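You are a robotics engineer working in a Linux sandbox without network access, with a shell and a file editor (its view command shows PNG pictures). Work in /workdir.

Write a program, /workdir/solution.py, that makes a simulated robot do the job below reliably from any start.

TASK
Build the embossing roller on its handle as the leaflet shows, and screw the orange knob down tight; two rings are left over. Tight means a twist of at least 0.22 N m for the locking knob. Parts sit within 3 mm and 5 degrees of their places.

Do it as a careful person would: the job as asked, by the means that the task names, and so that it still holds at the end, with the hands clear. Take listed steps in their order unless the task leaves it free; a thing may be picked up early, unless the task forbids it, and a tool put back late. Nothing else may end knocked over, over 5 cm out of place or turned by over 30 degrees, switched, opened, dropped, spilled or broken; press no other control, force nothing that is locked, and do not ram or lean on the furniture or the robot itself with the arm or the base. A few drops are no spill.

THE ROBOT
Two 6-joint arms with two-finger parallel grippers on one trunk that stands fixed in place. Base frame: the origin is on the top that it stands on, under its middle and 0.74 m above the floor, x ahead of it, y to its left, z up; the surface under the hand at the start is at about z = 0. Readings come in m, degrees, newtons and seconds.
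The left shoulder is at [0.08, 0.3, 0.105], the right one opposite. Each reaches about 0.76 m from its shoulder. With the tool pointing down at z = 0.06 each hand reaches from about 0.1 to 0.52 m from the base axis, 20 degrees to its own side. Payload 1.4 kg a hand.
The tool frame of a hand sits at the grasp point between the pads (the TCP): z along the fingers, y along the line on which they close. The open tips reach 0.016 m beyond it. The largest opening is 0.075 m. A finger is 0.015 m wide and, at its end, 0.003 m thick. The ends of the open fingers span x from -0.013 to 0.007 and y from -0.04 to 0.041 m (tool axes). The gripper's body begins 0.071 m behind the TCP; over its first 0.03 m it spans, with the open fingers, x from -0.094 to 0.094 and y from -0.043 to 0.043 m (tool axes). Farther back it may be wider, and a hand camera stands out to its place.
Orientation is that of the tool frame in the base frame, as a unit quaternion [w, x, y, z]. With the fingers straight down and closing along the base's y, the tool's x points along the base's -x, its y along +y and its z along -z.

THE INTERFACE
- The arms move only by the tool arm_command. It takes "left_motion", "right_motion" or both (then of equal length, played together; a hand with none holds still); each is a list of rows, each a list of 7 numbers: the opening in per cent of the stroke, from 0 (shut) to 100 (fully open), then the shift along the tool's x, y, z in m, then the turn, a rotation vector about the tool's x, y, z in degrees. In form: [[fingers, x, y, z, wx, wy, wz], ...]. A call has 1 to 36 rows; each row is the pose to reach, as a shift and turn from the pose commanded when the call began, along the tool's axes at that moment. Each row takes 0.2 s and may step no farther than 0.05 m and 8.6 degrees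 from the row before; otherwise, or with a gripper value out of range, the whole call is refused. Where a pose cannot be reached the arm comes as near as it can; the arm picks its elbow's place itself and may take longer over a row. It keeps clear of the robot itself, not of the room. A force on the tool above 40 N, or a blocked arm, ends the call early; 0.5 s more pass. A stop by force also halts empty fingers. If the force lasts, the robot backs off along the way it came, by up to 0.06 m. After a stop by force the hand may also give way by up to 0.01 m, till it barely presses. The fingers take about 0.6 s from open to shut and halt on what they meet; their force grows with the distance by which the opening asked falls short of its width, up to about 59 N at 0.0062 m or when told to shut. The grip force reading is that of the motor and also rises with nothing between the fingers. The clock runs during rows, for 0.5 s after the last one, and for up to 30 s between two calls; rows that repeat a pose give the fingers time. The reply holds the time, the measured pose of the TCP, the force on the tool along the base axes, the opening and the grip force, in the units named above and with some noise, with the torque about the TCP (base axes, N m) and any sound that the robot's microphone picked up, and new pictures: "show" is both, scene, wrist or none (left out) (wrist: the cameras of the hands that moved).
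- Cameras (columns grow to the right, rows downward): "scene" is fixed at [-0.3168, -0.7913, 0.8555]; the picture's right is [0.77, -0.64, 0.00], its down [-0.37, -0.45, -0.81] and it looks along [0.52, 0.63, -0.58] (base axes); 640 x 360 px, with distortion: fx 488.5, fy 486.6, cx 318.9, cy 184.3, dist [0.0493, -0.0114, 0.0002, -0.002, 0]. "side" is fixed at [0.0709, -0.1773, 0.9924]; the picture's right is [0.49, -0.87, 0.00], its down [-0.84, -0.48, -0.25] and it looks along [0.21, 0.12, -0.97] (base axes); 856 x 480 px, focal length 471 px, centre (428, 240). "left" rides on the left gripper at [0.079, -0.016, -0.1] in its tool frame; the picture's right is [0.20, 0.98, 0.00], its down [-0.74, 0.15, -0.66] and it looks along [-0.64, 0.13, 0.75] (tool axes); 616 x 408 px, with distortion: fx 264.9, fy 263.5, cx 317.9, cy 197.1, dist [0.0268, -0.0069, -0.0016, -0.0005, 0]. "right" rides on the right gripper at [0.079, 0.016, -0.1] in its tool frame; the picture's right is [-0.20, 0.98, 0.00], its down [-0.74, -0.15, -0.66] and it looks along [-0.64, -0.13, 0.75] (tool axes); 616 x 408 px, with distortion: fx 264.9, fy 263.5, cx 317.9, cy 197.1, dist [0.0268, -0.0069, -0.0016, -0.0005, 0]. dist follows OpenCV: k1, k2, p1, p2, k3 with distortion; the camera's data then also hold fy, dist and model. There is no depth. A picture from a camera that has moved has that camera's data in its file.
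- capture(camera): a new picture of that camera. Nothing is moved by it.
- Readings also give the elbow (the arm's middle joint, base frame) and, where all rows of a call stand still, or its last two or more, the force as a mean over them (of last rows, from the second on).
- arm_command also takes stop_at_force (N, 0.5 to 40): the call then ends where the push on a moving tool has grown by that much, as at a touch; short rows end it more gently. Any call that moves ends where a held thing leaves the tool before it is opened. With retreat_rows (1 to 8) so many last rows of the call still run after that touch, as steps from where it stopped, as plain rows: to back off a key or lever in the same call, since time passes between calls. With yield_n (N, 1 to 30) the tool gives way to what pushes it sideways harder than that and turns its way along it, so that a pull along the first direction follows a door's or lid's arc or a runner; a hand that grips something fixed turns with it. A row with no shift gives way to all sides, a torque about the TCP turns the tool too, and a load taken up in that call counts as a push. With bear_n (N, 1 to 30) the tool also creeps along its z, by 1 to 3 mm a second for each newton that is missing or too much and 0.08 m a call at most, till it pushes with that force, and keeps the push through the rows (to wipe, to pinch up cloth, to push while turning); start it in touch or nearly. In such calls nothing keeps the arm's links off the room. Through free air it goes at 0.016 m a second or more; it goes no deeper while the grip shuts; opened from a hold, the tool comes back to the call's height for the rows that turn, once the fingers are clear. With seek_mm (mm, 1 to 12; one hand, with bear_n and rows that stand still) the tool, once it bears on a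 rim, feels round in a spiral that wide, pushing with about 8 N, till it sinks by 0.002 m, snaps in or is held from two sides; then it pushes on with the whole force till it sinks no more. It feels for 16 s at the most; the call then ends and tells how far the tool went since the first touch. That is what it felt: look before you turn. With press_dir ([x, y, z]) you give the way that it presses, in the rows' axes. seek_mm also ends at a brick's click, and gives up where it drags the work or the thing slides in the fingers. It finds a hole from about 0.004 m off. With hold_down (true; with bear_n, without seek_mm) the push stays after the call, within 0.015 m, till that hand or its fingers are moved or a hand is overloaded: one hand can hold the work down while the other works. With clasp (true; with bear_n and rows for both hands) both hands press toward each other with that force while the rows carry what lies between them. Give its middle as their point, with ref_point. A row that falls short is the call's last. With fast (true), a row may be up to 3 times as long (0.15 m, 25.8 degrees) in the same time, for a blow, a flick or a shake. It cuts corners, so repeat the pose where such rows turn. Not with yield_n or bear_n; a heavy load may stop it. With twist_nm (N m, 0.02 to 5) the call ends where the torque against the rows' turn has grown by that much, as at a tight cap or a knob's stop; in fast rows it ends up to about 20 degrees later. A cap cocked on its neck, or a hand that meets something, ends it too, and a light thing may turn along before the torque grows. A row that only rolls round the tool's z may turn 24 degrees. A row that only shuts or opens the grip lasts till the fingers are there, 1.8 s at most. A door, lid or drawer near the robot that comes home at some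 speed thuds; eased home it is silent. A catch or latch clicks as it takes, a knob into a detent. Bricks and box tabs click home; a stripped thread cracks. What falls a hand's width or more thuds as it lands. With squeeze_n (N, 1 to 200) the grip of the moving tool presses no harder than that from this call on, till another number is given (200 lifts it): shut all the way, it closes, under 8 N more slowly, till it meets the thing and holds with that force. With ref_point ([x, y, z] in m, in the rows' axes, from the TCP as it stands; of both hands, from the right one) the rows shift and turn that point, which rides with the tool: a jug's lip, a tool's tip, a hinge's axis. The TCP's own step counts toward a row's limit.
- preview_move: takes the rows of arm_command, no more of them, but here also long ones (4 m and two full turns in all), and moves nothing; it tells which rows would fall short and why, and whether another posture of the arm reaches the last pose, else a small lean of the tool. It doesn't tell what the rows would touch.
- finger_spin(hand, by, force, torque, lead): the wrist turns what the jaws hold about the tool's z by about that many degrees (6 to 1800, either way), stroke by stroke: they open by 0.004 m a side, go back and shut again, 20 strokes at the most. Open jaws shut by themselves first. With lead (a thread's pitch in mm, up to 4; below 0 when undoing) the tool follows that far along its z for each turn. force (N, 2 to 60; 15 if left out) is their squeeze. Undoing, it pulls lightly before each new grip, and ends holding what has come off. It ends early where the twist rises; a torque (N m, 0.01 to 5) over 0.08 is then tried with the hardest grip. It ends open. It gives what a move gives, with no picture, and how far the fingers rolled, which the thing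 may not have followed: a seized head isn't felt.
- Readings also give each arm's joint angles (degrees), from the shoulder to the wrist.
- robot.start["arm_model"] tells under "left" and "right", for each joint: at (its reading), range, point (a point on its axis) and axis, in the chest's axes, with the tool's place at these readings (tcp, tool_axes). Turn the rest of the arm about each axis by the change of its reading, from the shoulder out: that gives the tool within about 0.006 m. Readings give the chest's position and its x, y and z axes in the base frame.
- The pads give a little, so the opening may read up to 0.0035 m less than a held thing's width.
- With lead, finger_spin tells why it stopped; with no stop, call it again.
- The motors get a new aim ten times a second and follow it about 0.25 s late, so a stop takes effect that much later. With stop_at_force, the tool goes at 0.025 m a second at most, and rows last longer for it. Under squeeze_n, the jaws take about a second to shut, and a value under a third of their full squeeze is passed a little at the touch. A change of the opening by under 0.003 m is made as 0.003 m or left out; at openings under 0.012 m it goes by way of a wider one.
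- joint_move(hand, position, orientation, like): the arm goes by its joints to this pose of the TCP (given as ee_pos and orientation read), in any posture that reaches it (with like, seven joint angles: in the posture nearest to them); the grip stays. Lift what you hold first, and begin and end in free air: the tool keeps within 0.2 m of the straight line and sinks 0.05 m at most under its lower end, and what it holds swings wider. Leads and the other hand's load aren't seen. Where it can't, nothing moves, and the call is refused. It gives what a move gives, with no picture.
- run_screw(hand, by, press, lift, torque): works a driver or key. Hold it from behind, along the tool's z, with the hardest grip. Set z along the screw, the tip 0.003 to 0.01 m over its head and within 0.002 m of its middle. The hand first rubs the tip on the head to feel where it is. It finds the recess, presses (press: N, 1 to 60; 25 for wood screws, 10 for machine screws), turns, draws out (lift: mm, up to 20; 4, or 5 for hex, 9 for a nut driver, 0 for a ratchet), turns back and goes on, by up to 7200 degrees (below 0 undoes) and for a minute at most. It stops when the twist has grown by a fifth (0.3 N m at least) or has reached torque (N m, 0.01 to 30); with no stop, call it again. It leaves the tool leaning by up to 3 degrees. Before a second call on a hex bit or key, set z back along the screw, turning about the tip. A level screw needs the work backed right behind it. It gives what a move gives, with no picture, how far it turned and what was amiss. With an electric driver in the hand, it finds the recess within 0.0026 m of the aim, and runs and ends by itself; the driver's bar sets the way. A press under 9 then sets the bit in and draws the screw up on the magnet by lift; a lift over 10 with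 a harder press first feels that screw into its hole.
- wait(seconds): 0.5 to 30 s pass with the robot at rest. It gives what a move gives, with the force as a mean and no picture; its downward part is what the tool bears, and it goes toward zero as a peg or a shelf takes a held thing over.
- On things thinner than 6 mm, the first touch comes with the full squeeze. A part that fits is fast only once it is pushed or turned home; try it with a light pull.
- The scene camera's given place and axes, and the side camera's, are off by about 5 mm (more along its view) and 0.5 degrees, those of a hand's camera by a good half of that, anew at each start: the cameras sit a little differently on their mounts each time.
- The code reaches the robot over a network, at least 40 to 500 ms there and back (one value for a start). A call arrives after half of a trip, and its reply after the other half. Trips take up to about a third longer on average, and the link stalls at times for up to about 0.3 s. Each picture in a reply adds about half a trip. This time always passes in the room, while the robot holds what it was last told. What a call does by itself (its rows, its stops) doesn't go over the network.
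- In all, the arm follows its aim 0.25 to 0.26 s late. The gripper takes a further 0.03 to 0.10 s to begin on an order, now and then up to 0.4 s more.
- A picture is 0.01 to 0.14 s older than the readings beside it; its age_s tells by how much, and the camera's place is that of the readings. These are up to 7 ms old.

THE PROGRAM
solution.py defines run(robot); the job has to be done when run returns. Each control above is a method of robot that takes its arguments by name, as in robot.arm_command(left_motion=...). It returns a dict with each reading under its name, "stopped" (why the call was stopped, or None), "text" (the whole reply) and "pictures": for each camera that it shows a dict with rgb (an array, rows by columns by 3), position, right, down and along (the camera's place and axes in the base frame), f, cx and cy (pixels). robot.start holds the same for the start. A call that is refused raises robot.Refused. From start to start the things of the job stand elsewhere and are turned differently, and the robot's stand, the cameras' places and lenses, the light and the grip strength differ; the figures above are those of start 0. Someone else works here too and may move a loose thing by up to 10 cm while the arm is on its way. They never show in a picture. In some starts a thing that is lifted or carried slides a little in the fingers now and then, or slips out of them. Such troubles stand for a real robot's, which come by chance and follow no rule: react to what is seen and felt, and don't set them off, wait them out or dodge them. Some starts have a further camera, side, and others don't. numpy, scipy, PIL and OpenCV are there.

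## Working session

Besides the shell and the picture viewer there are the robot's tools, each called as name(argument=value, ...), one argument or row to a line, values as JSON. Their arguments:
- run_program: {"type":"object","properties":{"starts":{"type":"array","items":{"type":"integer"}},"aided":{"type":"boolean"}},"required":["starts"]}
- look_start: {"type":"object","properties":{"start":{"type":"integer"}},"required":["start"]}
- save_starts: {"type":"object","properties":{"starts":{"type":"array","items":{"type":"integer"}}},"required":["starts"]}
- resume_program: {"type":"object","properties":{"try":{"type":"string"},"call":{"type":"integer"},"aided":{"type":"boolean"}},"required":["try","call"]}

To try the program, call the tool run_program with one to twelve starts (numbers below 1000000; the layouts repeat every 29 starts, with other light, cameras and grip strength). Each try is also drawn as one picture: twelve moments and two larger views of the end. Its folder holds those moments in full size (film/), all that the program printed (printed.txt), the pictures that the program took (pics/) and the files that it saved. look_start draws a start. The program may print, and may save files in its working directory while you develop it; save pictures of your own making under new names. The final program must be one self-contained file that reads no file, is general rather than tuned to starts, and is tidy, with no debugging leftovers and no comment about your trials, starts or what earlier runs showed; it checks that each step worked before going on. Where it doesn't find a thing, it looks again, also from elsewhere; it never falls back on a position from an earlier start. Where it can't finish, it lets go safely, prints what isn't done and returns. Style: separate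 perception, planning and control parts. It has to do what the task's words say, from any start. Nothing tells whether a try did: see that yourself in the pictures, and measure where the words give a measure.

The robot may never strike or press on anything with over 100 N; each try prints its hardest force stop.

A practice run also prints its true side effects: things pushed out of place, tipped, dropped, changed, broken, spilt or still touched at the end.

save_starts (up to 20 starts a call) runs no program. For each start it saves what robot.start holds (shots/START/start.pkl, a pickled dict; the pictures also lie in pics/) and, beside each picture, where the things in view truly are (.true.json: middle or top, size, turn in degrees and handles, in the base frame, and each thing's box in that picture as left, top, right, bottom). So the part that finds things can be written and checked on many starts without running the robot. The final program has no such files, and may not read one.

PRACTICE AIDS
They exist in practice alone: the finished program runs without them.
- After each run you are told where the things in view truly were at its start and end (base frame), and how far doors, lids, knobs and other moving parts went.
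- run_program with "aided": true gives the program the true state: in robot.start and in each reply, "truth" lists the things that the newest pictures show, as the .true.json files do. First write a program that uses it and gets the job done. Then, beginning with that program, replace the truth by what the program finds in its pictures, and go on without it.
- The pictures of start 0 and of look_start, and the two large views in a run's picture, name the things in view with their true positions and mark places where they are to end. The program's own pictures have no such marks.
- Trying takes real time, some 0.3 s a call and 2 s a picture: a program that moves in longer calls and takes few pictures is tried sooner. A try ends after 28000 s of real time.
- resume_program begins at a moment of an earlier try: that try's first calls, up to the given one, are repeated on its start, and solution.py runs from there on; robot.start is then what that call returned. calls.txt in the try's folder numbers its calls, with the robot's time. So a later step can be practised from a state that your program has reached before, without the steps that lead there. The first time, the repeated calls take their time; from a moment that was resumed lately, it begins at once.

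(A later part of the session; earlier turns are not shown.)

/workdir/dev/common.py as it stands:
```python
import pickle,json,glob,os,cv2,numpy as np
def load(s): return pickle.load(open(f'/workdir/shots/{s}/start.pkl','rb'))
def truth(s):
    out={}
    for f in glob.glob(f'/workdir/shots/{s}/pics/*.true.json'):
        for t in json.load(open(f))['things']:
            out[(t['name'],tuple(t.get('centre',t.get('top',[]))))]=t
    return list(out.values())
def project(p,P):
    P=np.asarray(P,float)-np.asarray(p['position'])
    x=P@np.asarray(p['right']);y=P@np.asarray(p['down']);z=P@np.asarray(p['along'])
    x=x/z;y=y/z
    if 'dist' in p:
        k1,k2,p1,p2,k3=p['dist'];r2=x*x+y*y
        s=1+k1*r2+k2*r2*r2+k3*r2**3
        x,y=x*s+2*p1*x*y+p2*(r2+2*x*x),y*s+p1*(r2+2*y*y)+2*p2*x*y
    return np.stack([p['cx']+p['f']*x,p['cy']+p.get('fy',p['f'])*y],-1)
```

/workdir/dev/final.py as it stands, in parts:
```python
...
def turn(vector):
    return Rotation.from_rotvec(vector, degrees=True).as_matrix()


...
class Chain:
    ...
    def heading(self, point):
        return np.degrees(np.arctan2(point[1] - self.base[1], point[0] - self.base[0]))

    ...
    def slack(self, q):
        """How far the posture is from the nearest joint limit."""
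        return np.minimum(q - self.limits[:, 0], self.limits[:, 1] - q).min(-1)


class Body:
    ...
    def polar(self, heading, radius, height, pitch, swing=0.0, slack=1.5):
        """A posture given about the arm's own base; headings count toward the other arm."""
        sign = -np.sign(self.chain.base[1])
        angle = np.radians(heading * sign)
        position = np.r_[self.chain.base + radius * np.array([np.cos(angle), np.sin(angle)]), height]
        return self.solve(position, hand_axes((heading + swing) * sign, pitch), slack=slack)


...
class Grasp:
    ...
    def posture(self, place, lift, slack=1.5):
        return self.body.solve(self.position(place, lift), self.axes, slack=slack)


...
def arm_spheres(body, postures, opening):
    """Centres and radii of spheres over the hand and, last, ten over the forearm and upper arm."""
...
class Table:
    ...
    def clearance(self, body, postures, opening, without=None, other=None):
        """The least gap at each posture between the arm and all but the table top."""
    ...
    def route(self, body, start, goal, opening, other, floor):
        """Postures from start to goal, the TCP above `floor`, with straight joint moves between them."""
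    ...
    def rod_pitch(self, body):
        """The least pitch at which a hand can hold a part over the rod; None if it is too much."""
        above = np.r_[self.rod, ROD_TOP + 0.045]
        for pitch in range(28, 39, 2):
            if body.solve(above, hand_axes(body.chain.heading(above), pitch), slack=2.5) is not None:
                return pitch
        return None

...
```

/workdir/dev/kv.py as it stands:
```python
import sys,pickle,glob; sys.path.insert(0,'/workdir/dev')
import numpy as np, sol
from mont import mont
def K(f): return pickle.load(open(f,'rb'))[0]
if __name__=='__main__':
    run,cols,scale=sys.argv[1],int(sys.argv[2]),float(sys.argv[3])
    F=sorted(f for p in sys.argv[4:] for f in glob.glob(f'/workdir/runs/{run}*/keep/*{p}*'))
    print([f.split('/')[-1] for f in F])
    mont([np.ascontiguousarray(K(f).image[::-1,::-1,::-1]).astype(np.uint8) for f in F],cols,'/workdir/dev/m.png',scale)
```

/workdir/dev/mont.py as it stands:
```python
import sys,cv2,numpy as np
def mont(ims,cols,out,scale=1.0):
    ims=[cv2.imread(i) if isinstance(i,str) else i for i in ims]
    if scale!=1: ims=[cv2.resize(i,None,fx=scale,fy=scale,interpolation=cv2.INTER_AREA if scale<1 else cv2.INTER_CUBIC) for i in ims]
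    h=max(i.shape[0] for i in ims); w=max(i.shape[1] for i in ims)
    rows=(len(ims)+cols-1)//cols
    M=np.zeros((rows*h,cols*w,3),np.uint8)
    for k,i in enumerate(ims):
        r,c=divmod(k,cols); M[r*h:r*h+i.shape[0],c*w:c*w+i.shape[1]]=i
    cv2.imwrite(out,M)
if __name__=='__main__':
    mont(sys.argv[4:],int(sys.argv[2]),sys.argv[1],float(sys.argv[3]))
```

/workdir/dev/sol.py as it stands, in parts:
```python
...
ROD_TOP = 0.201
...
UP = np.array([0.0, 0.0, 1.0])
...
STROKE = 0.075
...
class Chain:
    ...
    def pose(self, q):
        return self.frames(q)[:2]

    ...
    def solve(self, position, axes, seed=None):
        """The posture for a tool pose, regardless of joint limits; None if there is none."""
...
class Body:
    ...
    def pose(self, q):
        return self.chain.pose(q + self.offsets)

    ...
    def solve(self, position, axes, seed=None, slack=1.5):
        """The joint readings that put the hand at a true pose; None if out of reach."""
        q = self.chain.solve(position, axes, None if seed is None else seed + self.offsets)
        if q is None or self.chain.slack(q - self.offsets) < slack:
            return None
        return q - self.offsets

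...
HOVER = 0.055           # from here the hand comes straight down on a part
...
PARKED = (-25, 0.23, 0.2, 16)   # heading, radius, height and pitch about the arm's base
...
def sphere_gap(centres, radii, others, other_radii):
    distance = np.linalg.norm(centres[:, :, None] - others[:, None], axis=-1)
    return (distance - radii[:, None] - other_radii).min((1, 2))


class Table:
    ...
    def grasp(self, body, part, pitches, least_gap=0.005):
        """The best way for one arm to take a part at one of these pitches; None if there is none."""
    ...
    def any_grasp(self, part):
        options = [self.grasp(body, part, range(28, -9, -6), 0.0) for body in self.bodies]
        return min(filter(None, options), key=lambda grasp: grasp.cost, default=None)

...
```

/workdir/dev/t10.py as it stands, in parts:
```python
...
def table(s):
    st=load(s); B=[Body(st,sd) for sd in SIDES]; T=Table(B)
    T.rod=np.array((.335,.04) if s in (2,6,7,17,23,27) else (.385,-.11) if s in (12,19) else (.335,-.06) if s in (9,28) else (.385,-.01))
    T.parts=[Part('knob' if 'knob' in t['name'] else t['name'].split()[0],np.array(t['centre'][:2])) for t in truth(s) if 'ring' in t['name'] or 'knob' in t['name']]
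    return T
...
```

View /workdir/dev/m.png

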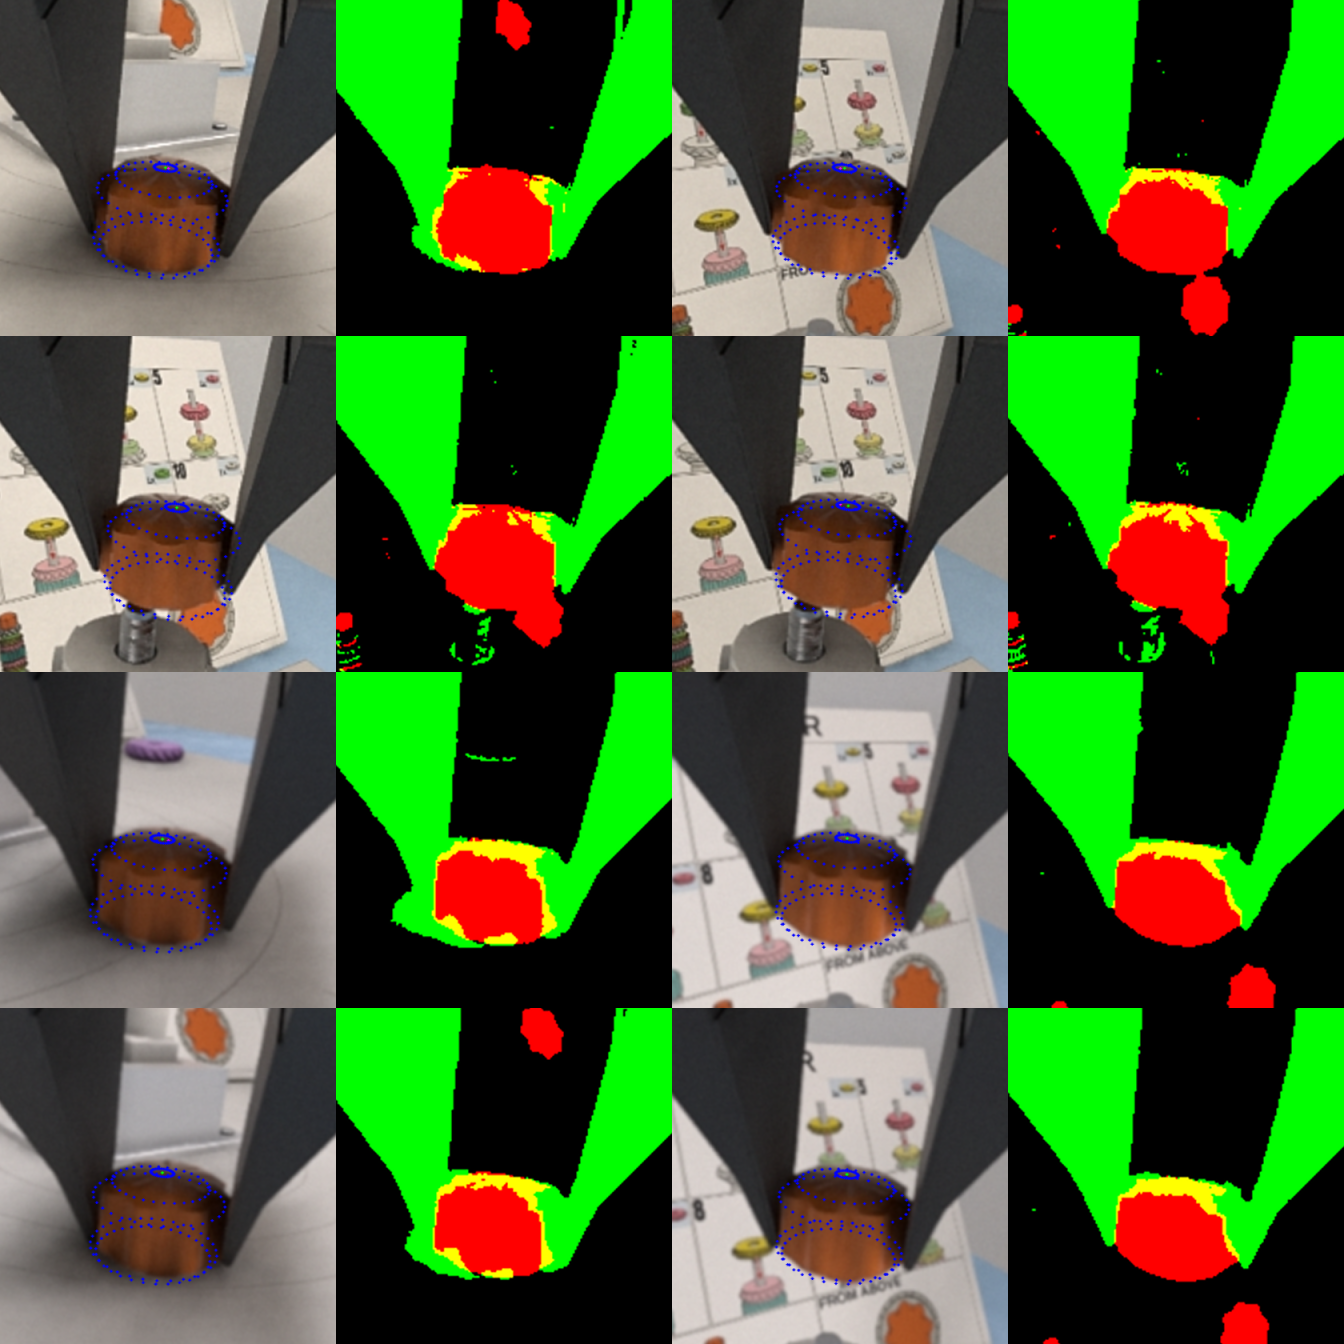

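```bash
cd /workdir/dev; cat > an5.py <<'E'
from kv import *
import collections
for d in sorted(glob.glob('/workdir/runs/02[01]*')):
    R=collections.defaultdict(list)
    for f in sorted(glob.glob(d+'/keep/*high_*')):
        v,top=K(f); R[(v.body.side,'knob' in f)].append(top[1]*1e3)
    print(d.split('/')[-1],{k:np.round(v,1).tolist() for k,v in R.items()})
E
python3 an5.py; cat t10.py t6.py
```

```text
020_start31 {('right', False): [-0.6, -0.5, -0.6, 0.2], ('left', False): [0.1, -0.4, 0.2, -0.3, 0.2], ('right', True): [-0.4]}
020_start41 {('right', False): [0.2, -0.9, -0.8, -0.3, -0.6, -0.3, 0.2, -0.4, 0.4], ('right', True): [-0.9]}
020_start50 {}
020_start66 {('right', False): [-0.6, -0.6, -0.6, -0.4, -0.7, 0.4], ('left', False): [0.4, 0.1, -0.1, -0.1], ('right', True): [-0.7]}
021_start50 {}
021_start61 {('right', False): [-0.1, 0.3, 0.1], ('left', False): [-0.2, 0.0, 0.2, 0.1, -0.1, 0.3], ('left', True): [2.5, 1.0, 1.2, 1.3, 1.1, 1.4]}
021_start63 {('right', False): [0.3, 0.0, 0.2, -0.1], ('left', False): [-0.2, 0.4, -0.4, 0.3, -0.4], ('right', True): [-0.5]}
021_start67 {('left', False): [-0.1]}
021_start69 {('right', False): [-0.5, 0.0, -0.5, -0.5, 0.3], ('left', False): [0.0, 0.1, -0.2, -0.1], ('right', True): [-0.5]}
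021_start73 {('right', False): [-0.5, -0.5, 0.5, 0.1, -0.5, 0.5], ('left', False): [-0.5, -0.0, 0.2, 0.7, -0.2], ('right', True): [-0.5]}
021_start76 {('right', False): [0.0, -0.2, -0.3, -0.4, 0.4], ('left', False): [-0.1, 0.1, -0.1, 0.1], ('left', True): [1.0]}
021_start77 {('right', False): [0.0, -0.2, -0.6, 0.6, -0.2, -0.5, -0.1, 0.1, 0.6], ('right', True): [0.6]}
021_start78 {('right', False): [-0.4, -0.0, -0.5, 0.3], ('left', False): [0.2, -0.2, -0.7, 0.3, -0.0], ('right', True): [-1.1]}
021_start82 {('right', False): [-0.2, 0.8, -0.2, -0.0, 0.1], ('left', False): [0.4, 0.1, 0.5, -0.0, -0.3], ('left', True): [-0.3]}
021_start85 {('right', False): [-0.3, -0.0, -0.1, 0.2, 0.3], ('left', False): [-0.0, 0.1, 0.2, 0.1], ('left', True): [2.3, 2.4, 2.4, 2.7, 2.7, 2.3]}
021_start86 {('left', False): [-0.5, -0.2]}
import sys,time,pickle; sys.path.insert(0,'/workdir/dev')
from common import *
import sol; from sol import *
np.set_printoptions(linewidth=220,suppress=True,precision=3)
def table(s):
    st=load(s); B=[Body(st,sd) for sd in SIDES]; T=Table(B)
    T.rod=np.array((.335,.04) if s in (2,6,7,17,23,27) else (.385,-.11) if s in (12,19) else (.335,-.06) if s in (9,28) else (.385,-.01))
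    T.parts=[Part('knob' if 'knob' in t['name'] else t['name'].split()[0],np.array(t['centre'][:2])) for t in truth(s) if 'ring' in t['name'] or 'knob' in t['name']]
    return T
d=lambda g,p: g and (g.body.side[0],round(g.heading-g.body.chain.heading(p.place)),g.pitch,round(g.cost,1))
if __name__=='__main__':
  for s in (2,27,3,21,12,9,0):
    T=table(s); print(s,len(T.parts),[(b.side,len(T.sweep(b,T.rod,.192,T.rod_pitch(b))[0])*2.5) for b in T.bodies if T.rod_pitch(b)])
    for p in T.parts:
        g=T.grasp_for_rod(p)
        if p.kind!='rope' and (g is None or g.cost>1.3): print('  ',p,d(g,p),d(T.any_grasp(p),p))
import sys,time,pickle; sys.path.insert(0,'/workdir/dev')
from common import *
import sol; from sol import *
np.set_printoptions(linewidth=220,suppress=True,precision=3)
for s in range(29):
    st=load(s); B=[Body(st,sd) for sd in SIDES]; T=Table(B)
    T.rod=np.array((.335,.04) if s in (2,6,7,17,23,27) else (.385,-.11) if s in (12,19) else (.335,-.06) if s in (9,28) else (.385,-.01))
    T.parts=[Part('knob' if 'knob' in t['name'] else t['name'].split()[0],np.array(t['centre'][:2])) for t in truth(s) if 'ring' in t['name'] or 'knob' in t['name']]
    out=[];t0=time.time()
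    for p in T.parts:
        if p.kind=='rope': continue
        g=T.grasp_for_rod(p)
        if g is None: out.append(f'NONE {p.kind}{p.place}'); continue
        q=g.body.solve(g.position(p.place),g.axes)
        if g.cost>1.6: out.append(f"{p.kind}{p.place} {g.body.side[0]} sw{g.heading-g.body.chain.heading(p.place):.0f} p{g.pitch} gap{T.clearance(g.body,q,opening_for(p.kind),p)[0]*1e3:.0f};")
    print(s,[T.rod_pitch(b) for b in B],*out,f'{time.time()-t0:.1f}s')
```

```bash
cd /workdir/dev; cat > t12.py <<'E'
from t10 import *
for s in (0,2,12,9):
  T=table(s)
  for b,h in (T.bodies,T.bodies[::-1]):
    p=T.rod_pitch(b)
    if not p: print(s,b.side,'no'); continue
    g=Grasp(b,b.chain.heading(T.rod),p,0); q=g.posture(T.rod,ROD_TOP+.025); oth=arm_spheres(b,q,STROKE)
    print(s,T.rod,b.side,p,'heading',round(g.heading))
    for ang in (90,80,70,100,110):
      row=[]
      for dist,z,pit in ((.14,.18,30),(.12,.18,30),(.1,.18,30),(.12,.19,20),(.1,.2,15)):
        w=Grasp(h,g.heading+np.sign(b.chain.base[1])*ang,pit,0); qw=w.posture(T.rod-dist*turn([0,0,w.heading])[:2,0],z)
        if qw is None: row.append('   none   '); continue
        c=T.clearance(h,qw,STROKE,other=oth)[0]
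        try: n=len(T.route(h,h.polar(*PARKED),qw,STROKE,oth,.07))
        except Unfinished: n=-1
        row.append(f'c{c*1e3:3.0f} s{h.chain.slack(qw):2.0f} n{n}')
      print('   ',ang,*row,sep=' | ')
E
python3 t12.py; python3 -c "
from kv import *
for d in ('021_start67','021_start86'):
    J=K.__globals__['pickle'].load(open(sorted(glob.glob('/workdir/runs/'+d+'/ck_*'))[0],'rb')); print(J.table.rod,[b.offsets.round(1) for b in J.table.bodies],[J.table.rod_pitch(b) for b in J.table.bodies])
"
```

```text
0 [ 0.385 -0.01 ] right 28 heading 42
    | 90 | c 30 s27 n1 | c 14 s28 n2 | c -4 s28 n2 | c -4 s13 n2 | c-15 s 2 n-1
    | 80 | c 32 s27 n2 | c 14 s28 n2 | c -6 s28 n2 | c -5 s13 n2 | c-20 s 2 n2
    | 70 | c 31 s25 n2 | c 11 s26 n2 | c -7 s26 n2 | c -4 s11 n2 |    none   
    | 100 | c 30 s25 n1 | c 12 s26 n1 | c -5 s26 n1 | c -5 s11 n1 |    none   
    | 110 | c 28 s21 n1 | c 12 s22 n1 | c -5 s23 n1 | c -6 s 9 n1 |    none   
0 [ 0.385 -0.01 ] left 30 heading -44
    | 90 | c 29 s27 n1 | c 13 s28 n2 | c -5 s28 n2 | c -4 s13 n2 | c-17 s 3 n2
    | 80 | c 31 s27 n2 | c 14 s28 n2 | c -6 s28 n2 | c -5 s13 n2 | c-20 s 3 n2
    | 70 | c 30 s25 n2 | c 11 s26 n2 | c -6 s26 n2 | c -4 s12 n2 | c-19 s 2 n2
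    | 100 | c 30 s25 n1 | c 12 s26 n1 | c -4 s26 n2 | c -4 s12 n1 | c-16 s 2 n-1
    | 110 | c 30 s21 n1 | c 14 s22 n1 | c -4 s23 n1 | c -5 s 9 n1 |    none   
2 [0.335 0.04 ] right 28 heading 51
    | 90 | c 30 s23 n2 | c 14 s25 n2 | c -4 s26 n2 | c -4 s13 n2 | c-15 s 5 n2
    | 80 | c 32 s21 n2 | c 14 s23 n2 | c -6 s24 n2 | c -5 s11 n2 | c-20 s 5 n1
    | 70 | c 31 s17 n2 | c 11 s19 n2 | c -7 s21 n2 | c -4 s 9 n2 | c-18 s 3 n2
    | 100 | c 30 s23 n1 | c 12 s25 n2 | c -5 s26 n2 | c -5 s12 n2 | c-17 s 5 n2
    | 110 | c 28 s21 n1 | c 12 s23 n1 | c -5 s24 n1 | c -6 s11 n1 | c-14 s 4 n-1
2 [0.335 0.04 ] left 28 heading -43
    | 90 | c 30 s27 n2 | c 14 s28 n2 | c -4 s28 n2 | c -4 s13 n2 | c-15 s 3 n-1
    | 80 | c 32 s25 n2 | c 14 s26 n2 | c -6 s26 n2 | c -5 s12 n2 | c-20 s 2 n2
    | 70 | c 31 s21 n2 | c 11 s22 n2 | c -7 s23 n2 | c -4 s 9 n2 |    none   
    | 100 | c 30 s27 n1 | c 12 s28 n2 | c -5 s28 n2 | c -5 s13 n1 | c-17 s 3 n2
    | 110 | c 28 s25 n1 | c 12 s26 n1 | c -5 s26 n1 | c -6 s12 n1 | c-14 s 2 n-1
12 [ 0.385 -0.11 ] right 28 heading 30
    | 90 | c 30 s27 n1 | c 14 s26 n2 | c -4 s25 n2 | c -4 s 7 n2 |    none   
    | 80 | c 32 s28 n1 | c 14 s27 n2 | c -6 s26 n2 | c -5 s 7 n2 |    none   
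    | 70 | c 31 s26 n2 | c 11 s25 n2 | c -7 s24 n2 | c -4 s 6 n2 |    none   
    | 100 | c 30 s24 n1 | c 12 s23 n1 | c -5 s22 n1 | c -5 s 4 n1 |    none   
    | 110 | c 28 s18 n1 | c 12 s17 n1 | c -5 s16 n1 |    none    |    none   
12 left no
9 [ 0.335 -0.06 ] right 28 heading 41
    | 90 | c 30 s28 n2 | c 14 s28 n2 | c -4 s28 n2 | c -4 s13 n2 | c-15 s 2 n-1
    | 80 | c 32 s26 n2 | c 14 s26 n2 | c -6 s27 n2 | c -5 s12 n2 |    none   
    | 70 | c 31 s22 n2 | c 11 s23 n2 | c -7 s23 n2 | c -4 s 9 n2 |    none   
    | 100 | c 30 s27 n1 | c 12 s28 n2 | c -5 s28 n2 | c -5 s13 n1 | c-17 s 2 n2
    | 110 | c 28 s25 n1 | c 12 s26 n1 | c -5 s26 n1 | c -6 s11 n1 |    none   
9 [ 0.335 -0.06 ] left 30 heading -53
    | 90 | c 29 s22 n3 | c 13 s24 n2 | c -5 s25 n2 | c -4 s12 n2 | c-17 s 5 n2
    | 80 | c 31 s20 n3 | c 14 s22 n3 | c -6 s24 n2 | c -5 s11 n2 | c-20 s 5 n1
    | 70 | c 30 s17 n3 | c 11 s19 n3 | c -6 s21 n2 | c -4 s 9 n2 | c-19 s 3 n2
    | 100 | c 30 s22 n1 | c 12 s23 n2 | c -4 s25 n2 | c -4 s12 n2 | c-16 s 5 n-1
    | 110 | c 30 s19 n1 | c 14 s21 n1 | c -4 s23 n1 | c -5 s11 n1 | c-15 s 4 n-1
[ 0.31987867 -0.05545715] [array([ 1.4,  0.2, -0. ,  2.1,  0.1,  1.9]), array([-1.1,  0.7, -0.7,  6. , -0.6, -1.1])] [28, 28]
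[ 0.32492664 -0.06018282] [array([ 1.4, -0.2, -0.1,  2.3,  1.8, -2.3]), array([-1. ,  0.5, -0.6,  4.7, -0.6,  1.7])] [28, 28]
```

```bash
cd /workdir/dev; cat > t13.py <<'E'
from kv import *
from sol import *
np.set_printoptions(linewidth=220,suppress=True,precision=3)
for d in ('021_start67','021_start86'):
    J=K.__globals__['pickle'].load(open(sorted(glob.glob('/workdir/runs/'+d+'/ck_*'),key=lambda f:int(f.split('_')[-1][:-4]))[-1],'rb')); T=J.table
    v,top=K(sorted(glob.glob('/workdir/runs/'+d+'/keep/*high*'))[-1])
    h,b=T.bodies; oth=arm_spheres(b,v.q,STROKE)
    w=Grasp(h,b.chain.heading(T.rod)+90,30,0); qw=w.posture(T.rod-.14*turn([0,0,w.heading])[:2,0],.18); q0=h.polar(*PARKED)
    print(T.rod,qw,q0,h.pose(qw)[0],h.pose(q0)[0])
    P=np.linspace(q0,qw,15)
    print(T.clearance(h,P,STROKE,other=oth)*1e3); print(T.clearance(h,P,STROKE)*1e3)
    c,r=arm_spheres(h,P,STROKE); print(sphere_gap(c[:,:-10],r[:-10],c[:,-4:],r[-4:])*1e3)
    for radius, height, pitch in ((0.2, 0.1, 5), (0.2, 0.2, 15), (0.28, 0.1, 28),(0.28, 0.18, 28), (0.3, 0.27, 30), (0.36, 0.1, 30)):
        print(radius,height,[q is not None and round(T.clearance(h,q,STROKE,other=oth)[0]*1e3) for hd in range(-45,91,15) for q in [h.polar(hd,radius,height,pitch)]])
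E
python3 t13.py
```

```text
[ 0.32  -0.055] [ 49.555 -27.238 110.441  65.352  97.268  10.953] [-26.392 -11.803  97.019  76.515  89.946  -1.904] [ 0.205 -0.14   0.197] [ 0.268 -0.397  0.2  ]
[71.284 70.454 69.695 69.022 68.44  67.954 67.567 67.283 51.378 35.628 17.371 10.893 11.491 14.693 29.624]
[71.284 70.454 69.695 69.022 68.44  67.954 67.567 67.283 67.106 67.039 67.084 67.243 67.52  67.915 66.798]
[71.284 70.454 69.695 69.022 68.44  67.954 67.567 67.283 67.106 67.039 67.084 67.243 67.52  67.915 66.798]
0.2 0.1 [41, 41, 41, 41, 41, 20, -5, 22, 41, -19]
0.2 0.2 [58, 58, 58, 58, 58, 22, 26, 21, 45, -9]
0.28 0.1 [82, 82, 82, 74, 65, 8, -15, 17, 45, -31]
0.28 0.18 [101, 101, 101, 101, 63, 2, -16, 5, 31, -31]
0.3 0.27 [104, 104, 104, 104, 36, -19, -18, -7, 27, -30]
0.36 0.1 [149, 109, 80, 74, 51, -17, -38, -19, 24, -11]
[ 0.325 -0.06 ] [ 47.16  -27.15  110.686  64.96   94.255  12.97 ] [-26.378 -11.501  97.12   76.313  88.181   2.346] [ 0.21  -0.145  0.197] [ 0.269 -0.397  0.2  ]
[71.276 70.523 69.83  69.209 68.665 68.2   67.817 67.52  50.094 35.056 16.427 11.107 11.103 13.686 28.324]
[71.276 70.523 69.83  69.209 68.665 68.2   67.817 67.52  67.311 67.192 67.166 67.235 67.4   67.663 66.217]
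[71.276 70.523 69.83  69.209 68.665 68.2   67.817 67.52  67.311 67.192 67.166 67.235 67.4   67.663 66.217]
0.2 0.1 [41, 41, 41, 41, 41, 14, -6, 26, 41, -19]
0.2 0.2 [58, 58, 58, 58, 57, 20, 24, 21, 45, -9]
0.28 0.1 [81, 81, 81, 74, 59, 5, -17, 21, 45, -31]
0.28 0.18 [101, 101, 101, 101, 56, -4, -12, 12, 30, -31]
0.3 0.27 [104, 104, 104, 103, 28, -14, -21, -1, 19, -29]
0.36 0.1 [149, 114, 85, 74, 44, -22, -41, -25, 28, -11]
```

```bash
cd /workdir/dev; head -32 ../runs/021_start50/dev.txt | tail -14 | cut -c1-420; cat > t14.py <<'E'
from kv import *
from sol import *
np.set_printoptions(linewidth=220,suppress=True,precision=3)
d='021_start50'
J=K.__globals__['pickle'].load(open(sorted(glob.glob('/workdir/runs/'+d+'/ck_*'),key=lambda f:int(f.split('_')[-1][:-4]))[-1],'rb')); T=J.table
v=K(sorted(glob.glob('/workdir/runs/'+d+'/keep/*low*'))[-1]); b=v.body
p,R=b.pose(v.q); print(v.q,p,b.chain.limits.T,b.offsets)
for z in np.arange(0,.07,.01): print(z,b.solve(p+z*UP,R,v.q,-5))
part=[p for p in T.parts if p.kind=='fluted'][0]; g=T.any_grasp(part); print(part,g.pitch,g.cost,[g.posture(part.place,l) for l in (0,.055,.07)])
for pit in range(28,-9,-3):
    print(pit,[(g:=T.grasp(b,part,[pit],0.0)) and (round(g.heading-b.chain.heading(part.place)),round(g.cost,2),g.posture(part.place,HOVER)[2].round(1)) for b in T.bodies])
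E
python3 t14.py
```

```text
[34 t78] calibrate 11 groups 91 of 91 rms 0.6704
[34 t78] calibrate 11 groups 91 of 91 rms 0.6291
[34 t78] calibrate 11 groups 91 of 91 rms 0.5579
[34 t78] rod [ 0.3838 -0.0028] 5.128
[34 t78] parts [('zigzag', [0.221, 0.198]), ('knob', [0.237, -0.215]), ('spacer', [0.177, -0.011]), ('zigzag', [0.263, -0.051]), ('stitch', [0.372, -0.185]), ('stitch', [0.301, 0.048]), ('pearl', [0.281, -0.139]), ('rope', [0.439, 0.206]), ('rope', [0.446, -0.213]), ('pearl', [0.44, 0.124]), ('fluted', [0.457, 0.027]), ('spacer', [0.475, -0.045])]
[34 t78] CHECKPOINT
[34 t78] pick fluted [0.4566 0.0266] left 20 10 1.571
[35 t95] move left err [ 5.0365 -2.8421 10.2231] [-0.04 -0.41 -1.6  -0.16  0.04 -0.05]
[36 t96] seen [-0.3074 -6.3207]
[37 t100] slide left err [-1.2189 -1.072  -5.8326] F [ 2.4 -1.   0.8]
[38 t103] settle [3.7402 4.3234 9.6118]
[39 t107] settle [ 2.358  -1.1925  7.611 ]
[41 t111] sink 2.917 -0.5182 [ 3.8 -2.8  0.8]
[42 t112] sink 5.833 1.815 [ 4.2 -2.8  0.4]
[36.101 57.897 40.902 71.405 95.    22.2  ] [0.456 0.02  0.022] [[-148.  -88.    2.  -88.    2. -118.]
 [ 173.  118.  175.   88.  178.  118.]] [-1.236  0.645 -0.913  2.92  -0.951 -2.001]
0.0 [36.101 57.897 40.902 71.405 95.    22.2  ]
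0.01 [36.101 58.5   37.468 74.235 95.    22.2  ]
0.02 [36.101 59.541 33.17  77.493 95.    22.2  ]
0.03 [36.101 61.402 27.223 81.578 95.    22.2  ]
0.04 None
0.05 None
0.06 None
0.07 None
Part(kind='fluted', place=array([0.457, 0.027])) 10 1.5710245078004625 [array([35.236, 52.426, 52.112, 63.362, 94.264, 21.144]), array([35.236, 55.578, 33.615, 78.705, 94.264, 21.144]), None]
28 [(20, np.float64(2.95), np.float64(64.6)), (10, np.float64(2.82), np.float64(79.7))]
25 [(20, np.float64(2.47), np.float64(57.7)), (20, np.float64(2.33), np.float64(72.9))]
22 [(20, np.float64(2.09), np.float64(49.8)), (20, np.float64(1.77), np.float64(67.2))]
19 [(10, np.float64(1.8), np.float64(41.2)), (20, np.float64(1.49), np.float64(60.9))]
16 [(20, np.float64(1.6), np.float64(20.1)), (20, np.float64(1.21), np.float64(53.8))]
13 [None, (20, np.float64(0.94), np.float64(45.3))]
10 [None, (20, np.float64(0.67), np.float64(33.6))]
7 [None, None]
4 [None, None]
1 [None, None]
-2 [None, None]
-5 [None, None]
-8 [None, None]
```

```bash
cd /workdir/runs; for s in 63 69 73 76 77 82; do echo "== $s"; grep -h 'stroke\|torque grew\|tighten' 021_start$s/dev.txt | sed -E 's/^\[[0-9]+ t[0-9]+\] +//; s/reply.*/STOP/; s/stroke False/f/; s/stroke True/T/; s/tighten /t/; s/ 0\.0[34][0-9]*$//' | tr '\n' ' ' | cut -c1-1100; echo; done; grep -h -B3 -A3 'NOT SEATED' 020_start66/dev.txt 021_start73/dev.txt 021_start82/dev.txt | cut -c1-160
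```

```text
== 63
f 0.07 f 0.07 f 0.08 f 0.08 f 0.07 f 0.11 f 0.07 f 0.09 f 0.09 f 0.08 f 0.09 f 0.07 f 0.03 f 0.08 f 0.05 f 0.1 f 0.06 f 0.08 f 0.06 f 0.09 f 0.08 f 0.1 STOP T -0.06 t0.42 t0.54 t0.51 t0.6 

== 69
f 0.07 f 0.08 f 0.05 f 0.04 f 0.04 f 0.08 f 0.08 f 0.08 f 0.06 f 0.09 f 0.1 f 0.04 f 0.06 f 0.09 f 0.03 f 0.1 f 0.06 f 0.09 f 0.11 f 0.09 f 0.08 f 0.09 f 0.07 f 0.09 f 0.07 f 0.08 STOP T -0.09 t0.33 t0.57 

== 73
STOP T -0.06 t0.08 t0.1 t0.06 t0.08 t0.05 t0.1 t0.07 t0.08 t0.1 t0.07 t0.07 t0.08 t0.1 t0.09 t0.07 t0.07 t0.07 t0.04 t0.05 t0.07 t0.1 t0.05 t0.09 t0.08 t0.07 t0.1 t0.07 t0.07 t0.08 t0.06 t0.04 t0.06 t0.05 t0.07 t0.07 t0.05 t0.08 t0.04 f 0.04 STOP T -0.05 t0.07 t0.07 t0.06 t0.07 t0.05 t0.11 t0.09 t0.08 t0.05 t0.05 t0.08 t0.07 t0.07 t0.11 t0.03 t0.09 t0.07 t0.09 t0.07 t0.07 t0.07 t0.07 t0.09 t0.04 t0.08 t0.07 t0.05 t0.06 t0.07 t0.06 t0.08 t0.07 t0.06 t0.1 t0.07 t0.09 t0.07 t0.07 f 0.07 f 0.08 f 0.07 f 0.08 f 0.04 f 0.08 f 0.06 f 0.07 f 0.07 f 0.09 f 0.07 f 0.07 f 0.07 f 0.06 f 0.08 f 0.06 f 0.07 f 0.08 f 0.04 f 0.09 f 0.08 STOP T -0.07 t0.33 t0.38 t0.37 t0.42 t0.42 t0.49 t0.55 t0.6 

== 76
f 0.04 f 0.08 f 0.05 f 0.05 f 0.06 f 0.1 f 0.1 f 0.07 f 0.06 f 0.04 f 0.1 f 0.07 f 0.06 f 0.07 f 0.07 f 0.08 f 0.1 f 0.08 f 0.06 STOP T -0.06 t0.06 t0.07 t0.08 t0.03 t0.05 t0.07 t0.08 t0.05 t0.05 t0.05 t0.08 t0.09 t0.06 t0.07 t0.05 t0.05 t0.05 t0.09 t0.08 t0.05 t0.09 t0.06 t0.06 t0.04 t0.04 t0.09 t0.09 t0.07 t0.09 t0.1 t0.07 t0.06 t0.09 t0.06 t0.06 t0.12 f 0.12 STOP T -0.09 t0.05 t0.08 t0.07 t0.12 t0.09 t0.09 t0.1 t0.04 t0.07 t0.05 t0.08 t0.04 t0.06 t0.05 t0.07 t0.07 t0.07 t0.06 t0.08 t0.08 t0.1 t0.05 t0.06 t0.11 t0.09 t0.1 t0.09 t0.09 t0.05 t0.08 t0.07 t0.07 t0.09 t0.08 t0.09 t0.08 f 0.08 STOP T -0.04 t0.05 t0.07 t0.1 t0.08 t0.08 t0.08 t0.08 t0.06 t0.06 t0.09 t0.08 t0.11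 t0.06 t0.04 t0.08 t0.02 t0.07 t0.06 t0.08 t0.08 t0.04 t0.06 t0.09 t0.04 t0.14 t0.09 t0.09 t0.07 t0.08 t0.06 t0.1 t0.1 t0.09 t0.08 t0.1 t0.07 f 0.07 f 0.09 T 0.5 t0.52 t0.55 t0.6 

== 77
f 0.09 f 0.06 f 0.05 f 0.06 f 0.08 f 0.08 f 0.05 f 0.06 f 0.08 f 0.04 f 0.06 f 0.04 f 0.06 f 0.05 f 0.07 f 0.06 f 0.07 f 0.11 f 0.08 f 0.1 STOP T -0.05 t0.33 t0.38 t0.45 t0.48 t0.58 

== 82
f 0.09 f 0.09 f 0.05 f 0.05 f 0.09 f 0.03 f 0.06 f 0.09 f 0.1 f 0.1 f 0.08 f 0.08 f 0.09 f 0.08 f 0.08 f 0.04 f 0.02 f 0.08 f 0.09 f 0.09 f 0.1 f 0.03 f 0.08 T 0.44 t0.44 t0.52 t0.59 

[357 t701] move right err [  52.6409 -102.9924  -48.5926] [-15.72 -15.31  34.98 -24.19  -0.07   0.2 ]
[358 t705] move right err [-1.1632  1.2322  2.0815] [ 0.12  0.38 -1.14  0.69 -0.25  0.09]
[359 t706] slid False 0
[359 t706] NOT SEATED lost
[360 t708] slide right err [ 0.2133 -1.1324  0.9112] F [-2.4 -3.3 -2.8]
[360 t708] LOST spacer
[361 t713] move right err [ 2.8963 -2.4526 -1.2661] [-0.22  0.43 -0.17 -0.48  0.47 -0.39]
--
[286 t619] slide left err [-1.0536  0.6474 -3.0569] F [ 0.   0.  -3.2]
[287 t624] move left err [1.154  0.7023 1.2331] [-0.21 -0.59  0.83 -0.75 -0.15 -0.19]
[288 t625] slid 1.978 0.0445
[288 t625] NOT SEATED slid
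[289 t627] slide left err [ 0.0378 -0.5409  0.614 ] F [-2.2  2.3 -4.2]
[289 t627] set down Part(kind='fluted', place=array([ 0.2596, -0.0144]))
[290 t632] move left err [ 0.7202 -0.4566 -0.0627] [-0.    0.57 -0.78  0.73  0.17  0.21]
--
[319 t689] slide right err [1.1415 1.6274 1.7809] F [ 0.2  0.  -1.2]
[320 t694] move right err [-1.5533  2.3158  2.3587] [ 0.36 -0.64  0.63 -0.74 -0.02  0.05]
[321 t695] slid False 0
[321 t695] NOT SEATED lost
[322 t697] slide right err [-0.6688  1.1841  0.6955] F [-2.9 -2.5 -3.7]
[322 t697] LOST fluted
[323 t702] move right err [ 2.0805  0.9979 -1.0432] [ 0.45  0.29 -0.08 -0.39  0.16 -0.14]
--
[112 t243] slide right err [-0.4294  0.0077 -2.1329] F [-0.2  0.  -2.1]
[113 t248] move right err [-0.2579 -1.4805  1.6428] [-0.09 -0.7   0.78 -0.45  0.08 -0.05]
[114 t249] slid 2.191 0.0316
[114 t249] NOT SEATED slid
[115 t252] slide right err [-0.2447  0.1488  1.5015] F [-2.  -2.1 -2.5]
[115 t252] set down Part(kind='spacer', place=array([0.2809, 0.1046]))
[116 t257] move right err [-0.8595  1.0737  0.4107] [ 0.09 -0.2   0.3  -0.45 -0.1   0.34]
```

```bash
cd /workdir/runs; for d in 02[01]*; do echo -n "$d: "; grep -h '] slid ' $d/dev.txt | awk '$5>0.044 || ($5<0.033 && $5>0.03) {printf "%.1f\n",$4}' | sort -n | tail -6 | tr '\n' ' '; echo; done; cd ../dev; python3 summ.py 020 021 | cut -c1-420
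```

```text
020_start31: 0.7 0.7 0.7 0.8 0.8 0.8 
020_start41: 0.7 0.7 0.7 1.1 1.1 1.1 
020_start50: 
020_start66: 0.5 0.5 0.5 0.6 0.6 0.7 
021_start50: 
021_start61: 0.6 0.8 0.9 0.9 0.9 0.9 
021_start63: 0.8 0.9 1.0 1.3 1.3 1.4 
021_start67: 0.3 
021_start69: 0.5 0.6 0.6 0.6 0.6 0.7 
021_start73: 0.9 0.9 1.4 1.6 1.6 2.0 
021_start76: 0.5 0.6 0.6 0.9 1.0 1.2 
021_start77: 0.7 0.7 0.8 1.0 1.0 1.0 
021_start78: 0.9 0.9 1.0 1.0 1.2 1.3 
021_start82: 1.0 1.1 1.1 1.4 1.6 2.2 
021_start85: 0.5 0.5 0.5 0.5 0.6 0.6 
021_start86: 0.5 0.5 0.5 0.5 0.7 
020_start31 parts12 zigzR:2/2 spacR:1/3 stitL:1/3 pearL:1/3 flutL:1/2 pearR(s-40p38c2.1):1/2 stitL stitL:4/2 spacR:2/2 zigzL(s60p-8c6.5) <393:None ["left hand out of reach, approached as far as the arm can: row 1> <395:None ["left hand out of reach, approached as far as the arm can: row 3> setdown zigzL:1/2 knobR gap0.0093 gap0.0007 <611:END> strokes 24 tight 0.33 0.32 0.35 0.44 0.46 0.51 0.58
020_start41 parts12 zigzR:1/2 spacR:1/2 stitR:1/2 pearR:1/3 flutR:1/2 pearR pearR:1/3 stitR(s-80p33c2.0):1/3 spacR:1/3 zigzR(s0p38c2.0):1/2 knobR gap0.0090 gap-0.000 <527:END> strokes 22 tight 0.21 0.51 0.55 0.59
020_start50 parts12 flutL(s20p10c1.7) <51:UNFINISHED Traceback (> <51:NOT SEATED slid> setdown <67:END> strokes 0 tight
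020_start66 parts12 zigzR:1/2 spacL:2/4 stitL:2/4 pearL:1/3 flutR(s10p28c2.4):2/3 pearL <281:BLOCKED [ 0.38   -0.00>:2/4 stitR:1/2 spacR <357:row 9 (right hand): the held thing left the tool;> <359:NOT SEATED lost> <360:LOST spacer> parts5 spacR:1/2 zigzR:2/2 knobR gap0.0107 gap0.0008 <638:END> strokes 24 tight 0.51 0.55 0.54 0.6
021_start50 parts12 flutL(s20p10c1.6) <48:UNFINISHED Traceback (> <48:NOT SEATED slid> setdown <63:END> strokes 0 tight
021_start61 parts12 zigzR <46:NOT BETWEEN FINGERS> zigzR:2/3 spacR:2/4 stitL:2/3 pearL:2/4 flutL:1/3 pearL:1/3 stitL:2/2 spacR:1/3 zigzL:1/2 knobL <485:NOT SEATED slid> setdown knobL <521:NOT SEATED slid> setdown knobL <558:NOT SEATED slid> setdown knobL <591:NOT SEATED slid> setdown knobL <622:NOT SEATED slid> setdown knobL <663:NOT SEATED slid> setdown <676:UNFINISHED Traceback (> <679:END> strokes 0 tight
021_start63 parts12 zigzR:2/2 spacL:1/2 stitL:2/2 pearL:1/3 flutL:1/3 pearL:2/3 stitR:1/2 spacR:1/2 zigzR:1/2 knobL <419:NOT SEEN> knobR gap0.0093 gap0.0002 <559:END> strokes 23 tight 0.42 0.54 0.51 0.6
021_start67 parts12 knobR(s-40p16c1.6) setdown zigzL <90:UNFINISHED Traceback (> <90:NOT SEATED slid> setdown <103:END> strokes 0 tight
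021_start69 parts12 flutL(s20p16c1.9) setdown zigzR:1/3 spacL:1/3 stitL:2/2 pearL:1/2 flutL:2/2 pearR:2/3 stitR:1/3 spacR:1/3 zigzR:2/2 knobR gap0.0100 gap0.0012 <635:END> strokes 27 tight 0.33 0.57
021_start73 parts12 zigzR <74:BLOCKED [ 0.3797 -0.01>:2/5 spacR:1/2 stitR:1/2 pearL:2/3 flutL <222:NOT SEEN> parts8 flutL <288:NOT SEATED slid> setdown flutR <319:row 8 (right hand): the held thing left the tool;> <321:NOT SEATED lost> <322:LOST fluted> parts8 flutL:1/2 pearL:1/2 stitR:1/3 spacR:2/2 zigzL:1/2 knobR(s20p28c1.8) gap0.0098 gap0.0019 <806:END> strokes 25 tight 0.08 0.1 0.06 0.08 0.05 0.1 0.07 0.08 0.1 0.
021_start76 parts12 flutR setdown zigzR:2/2 spacR:1/2 stitR:1/2 pearL:1/3 flutL <245:NOT BETWEEN FINGERS> flutL <248:NOT SEEN> flutL:1/3 pearR:1/2 stitL:1/3 spacR:2/2 zigzL:1/2 knobL gap0.0159 <511:BLOCKED [0.3813 0.0008> gap0.0158 <523:BLOCKED [0.3808 0.0028> gap0.0097 gap0.0013 <777:END> strokes 27 tight 0.06 0.07 0.08 0.03 0.05 0.07 0.08 0.05 0.05 0.05 0.08 0.09 0.06 0.07 0.05 0.05 0.05 0.09 0.08 0.05 0.09 0.06 0.
021_start77 parts12 zigzR:2/2 spacR:1/2 stitR:1/2 pearR:2/2 flutR:2/2 pearR:1/2 stitR:1/3 spacR:2/2 zigzR zigzR:2/2 knobR gap0.0089 gap0.0011 <609:END> strokes 21 tight 0.33 0.38 0.45 0.48 0.58
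021_start78 parts13 spacR(s-50p16c2.0) setdown zigzR:1/3 spacL:1/3 stitL:1/2 pearL:1/2 flutL:2/2 pearR:1/3 stitR:2/3 spacR:1/2 zigzL:1/2 knobR gap0.0098 <564:UNFINISHED Traceback (> <567:END> strokes 17 tight
021_start82 parts12 zigzR:2/3 spacR <114:NOT SEATED slid> setdown spacL:2/2 stitR:1/2 pearL:1/2 flutL:1/2 pearL:2/2 stitR:1/2 spacR:1/2 zigzL:1/3 knobL(s-50p30c2.3) gap0.0106 gap0.0012 <614:END> strokes 24 tight 0.44 0.52 0.59
021_start85 parts12 zigzR:1/3 spacR <89:NOT BETWEEN FINGERS> spacR <92:NOT SEEN> spacR:2/3 stitL:1/2 pearL:2/2 flutL:2/2 pearL(s-50p28c1.6):2/1 stitR <352:BLOCKED [0.3379 0.0481>:1/4 spacR:1/2 zigzR:2/3 knobL <487:NOT SEATED slid> setdown knobL <529:NOT SEATED slid> setdown knobL <569:NOT SEATED slid> setdown knobL <609:NOT SEATED slid> setdown knobL <664:NOT SEATED slid> setdown knobL <705:NOT SEATED slid> setdown <
021_start86 parts12 zigzL:1/3 spacL <102:UNFINISHED Traceback (> <102:NOT SEATED slid> <102:END> strokes 0 tight
```

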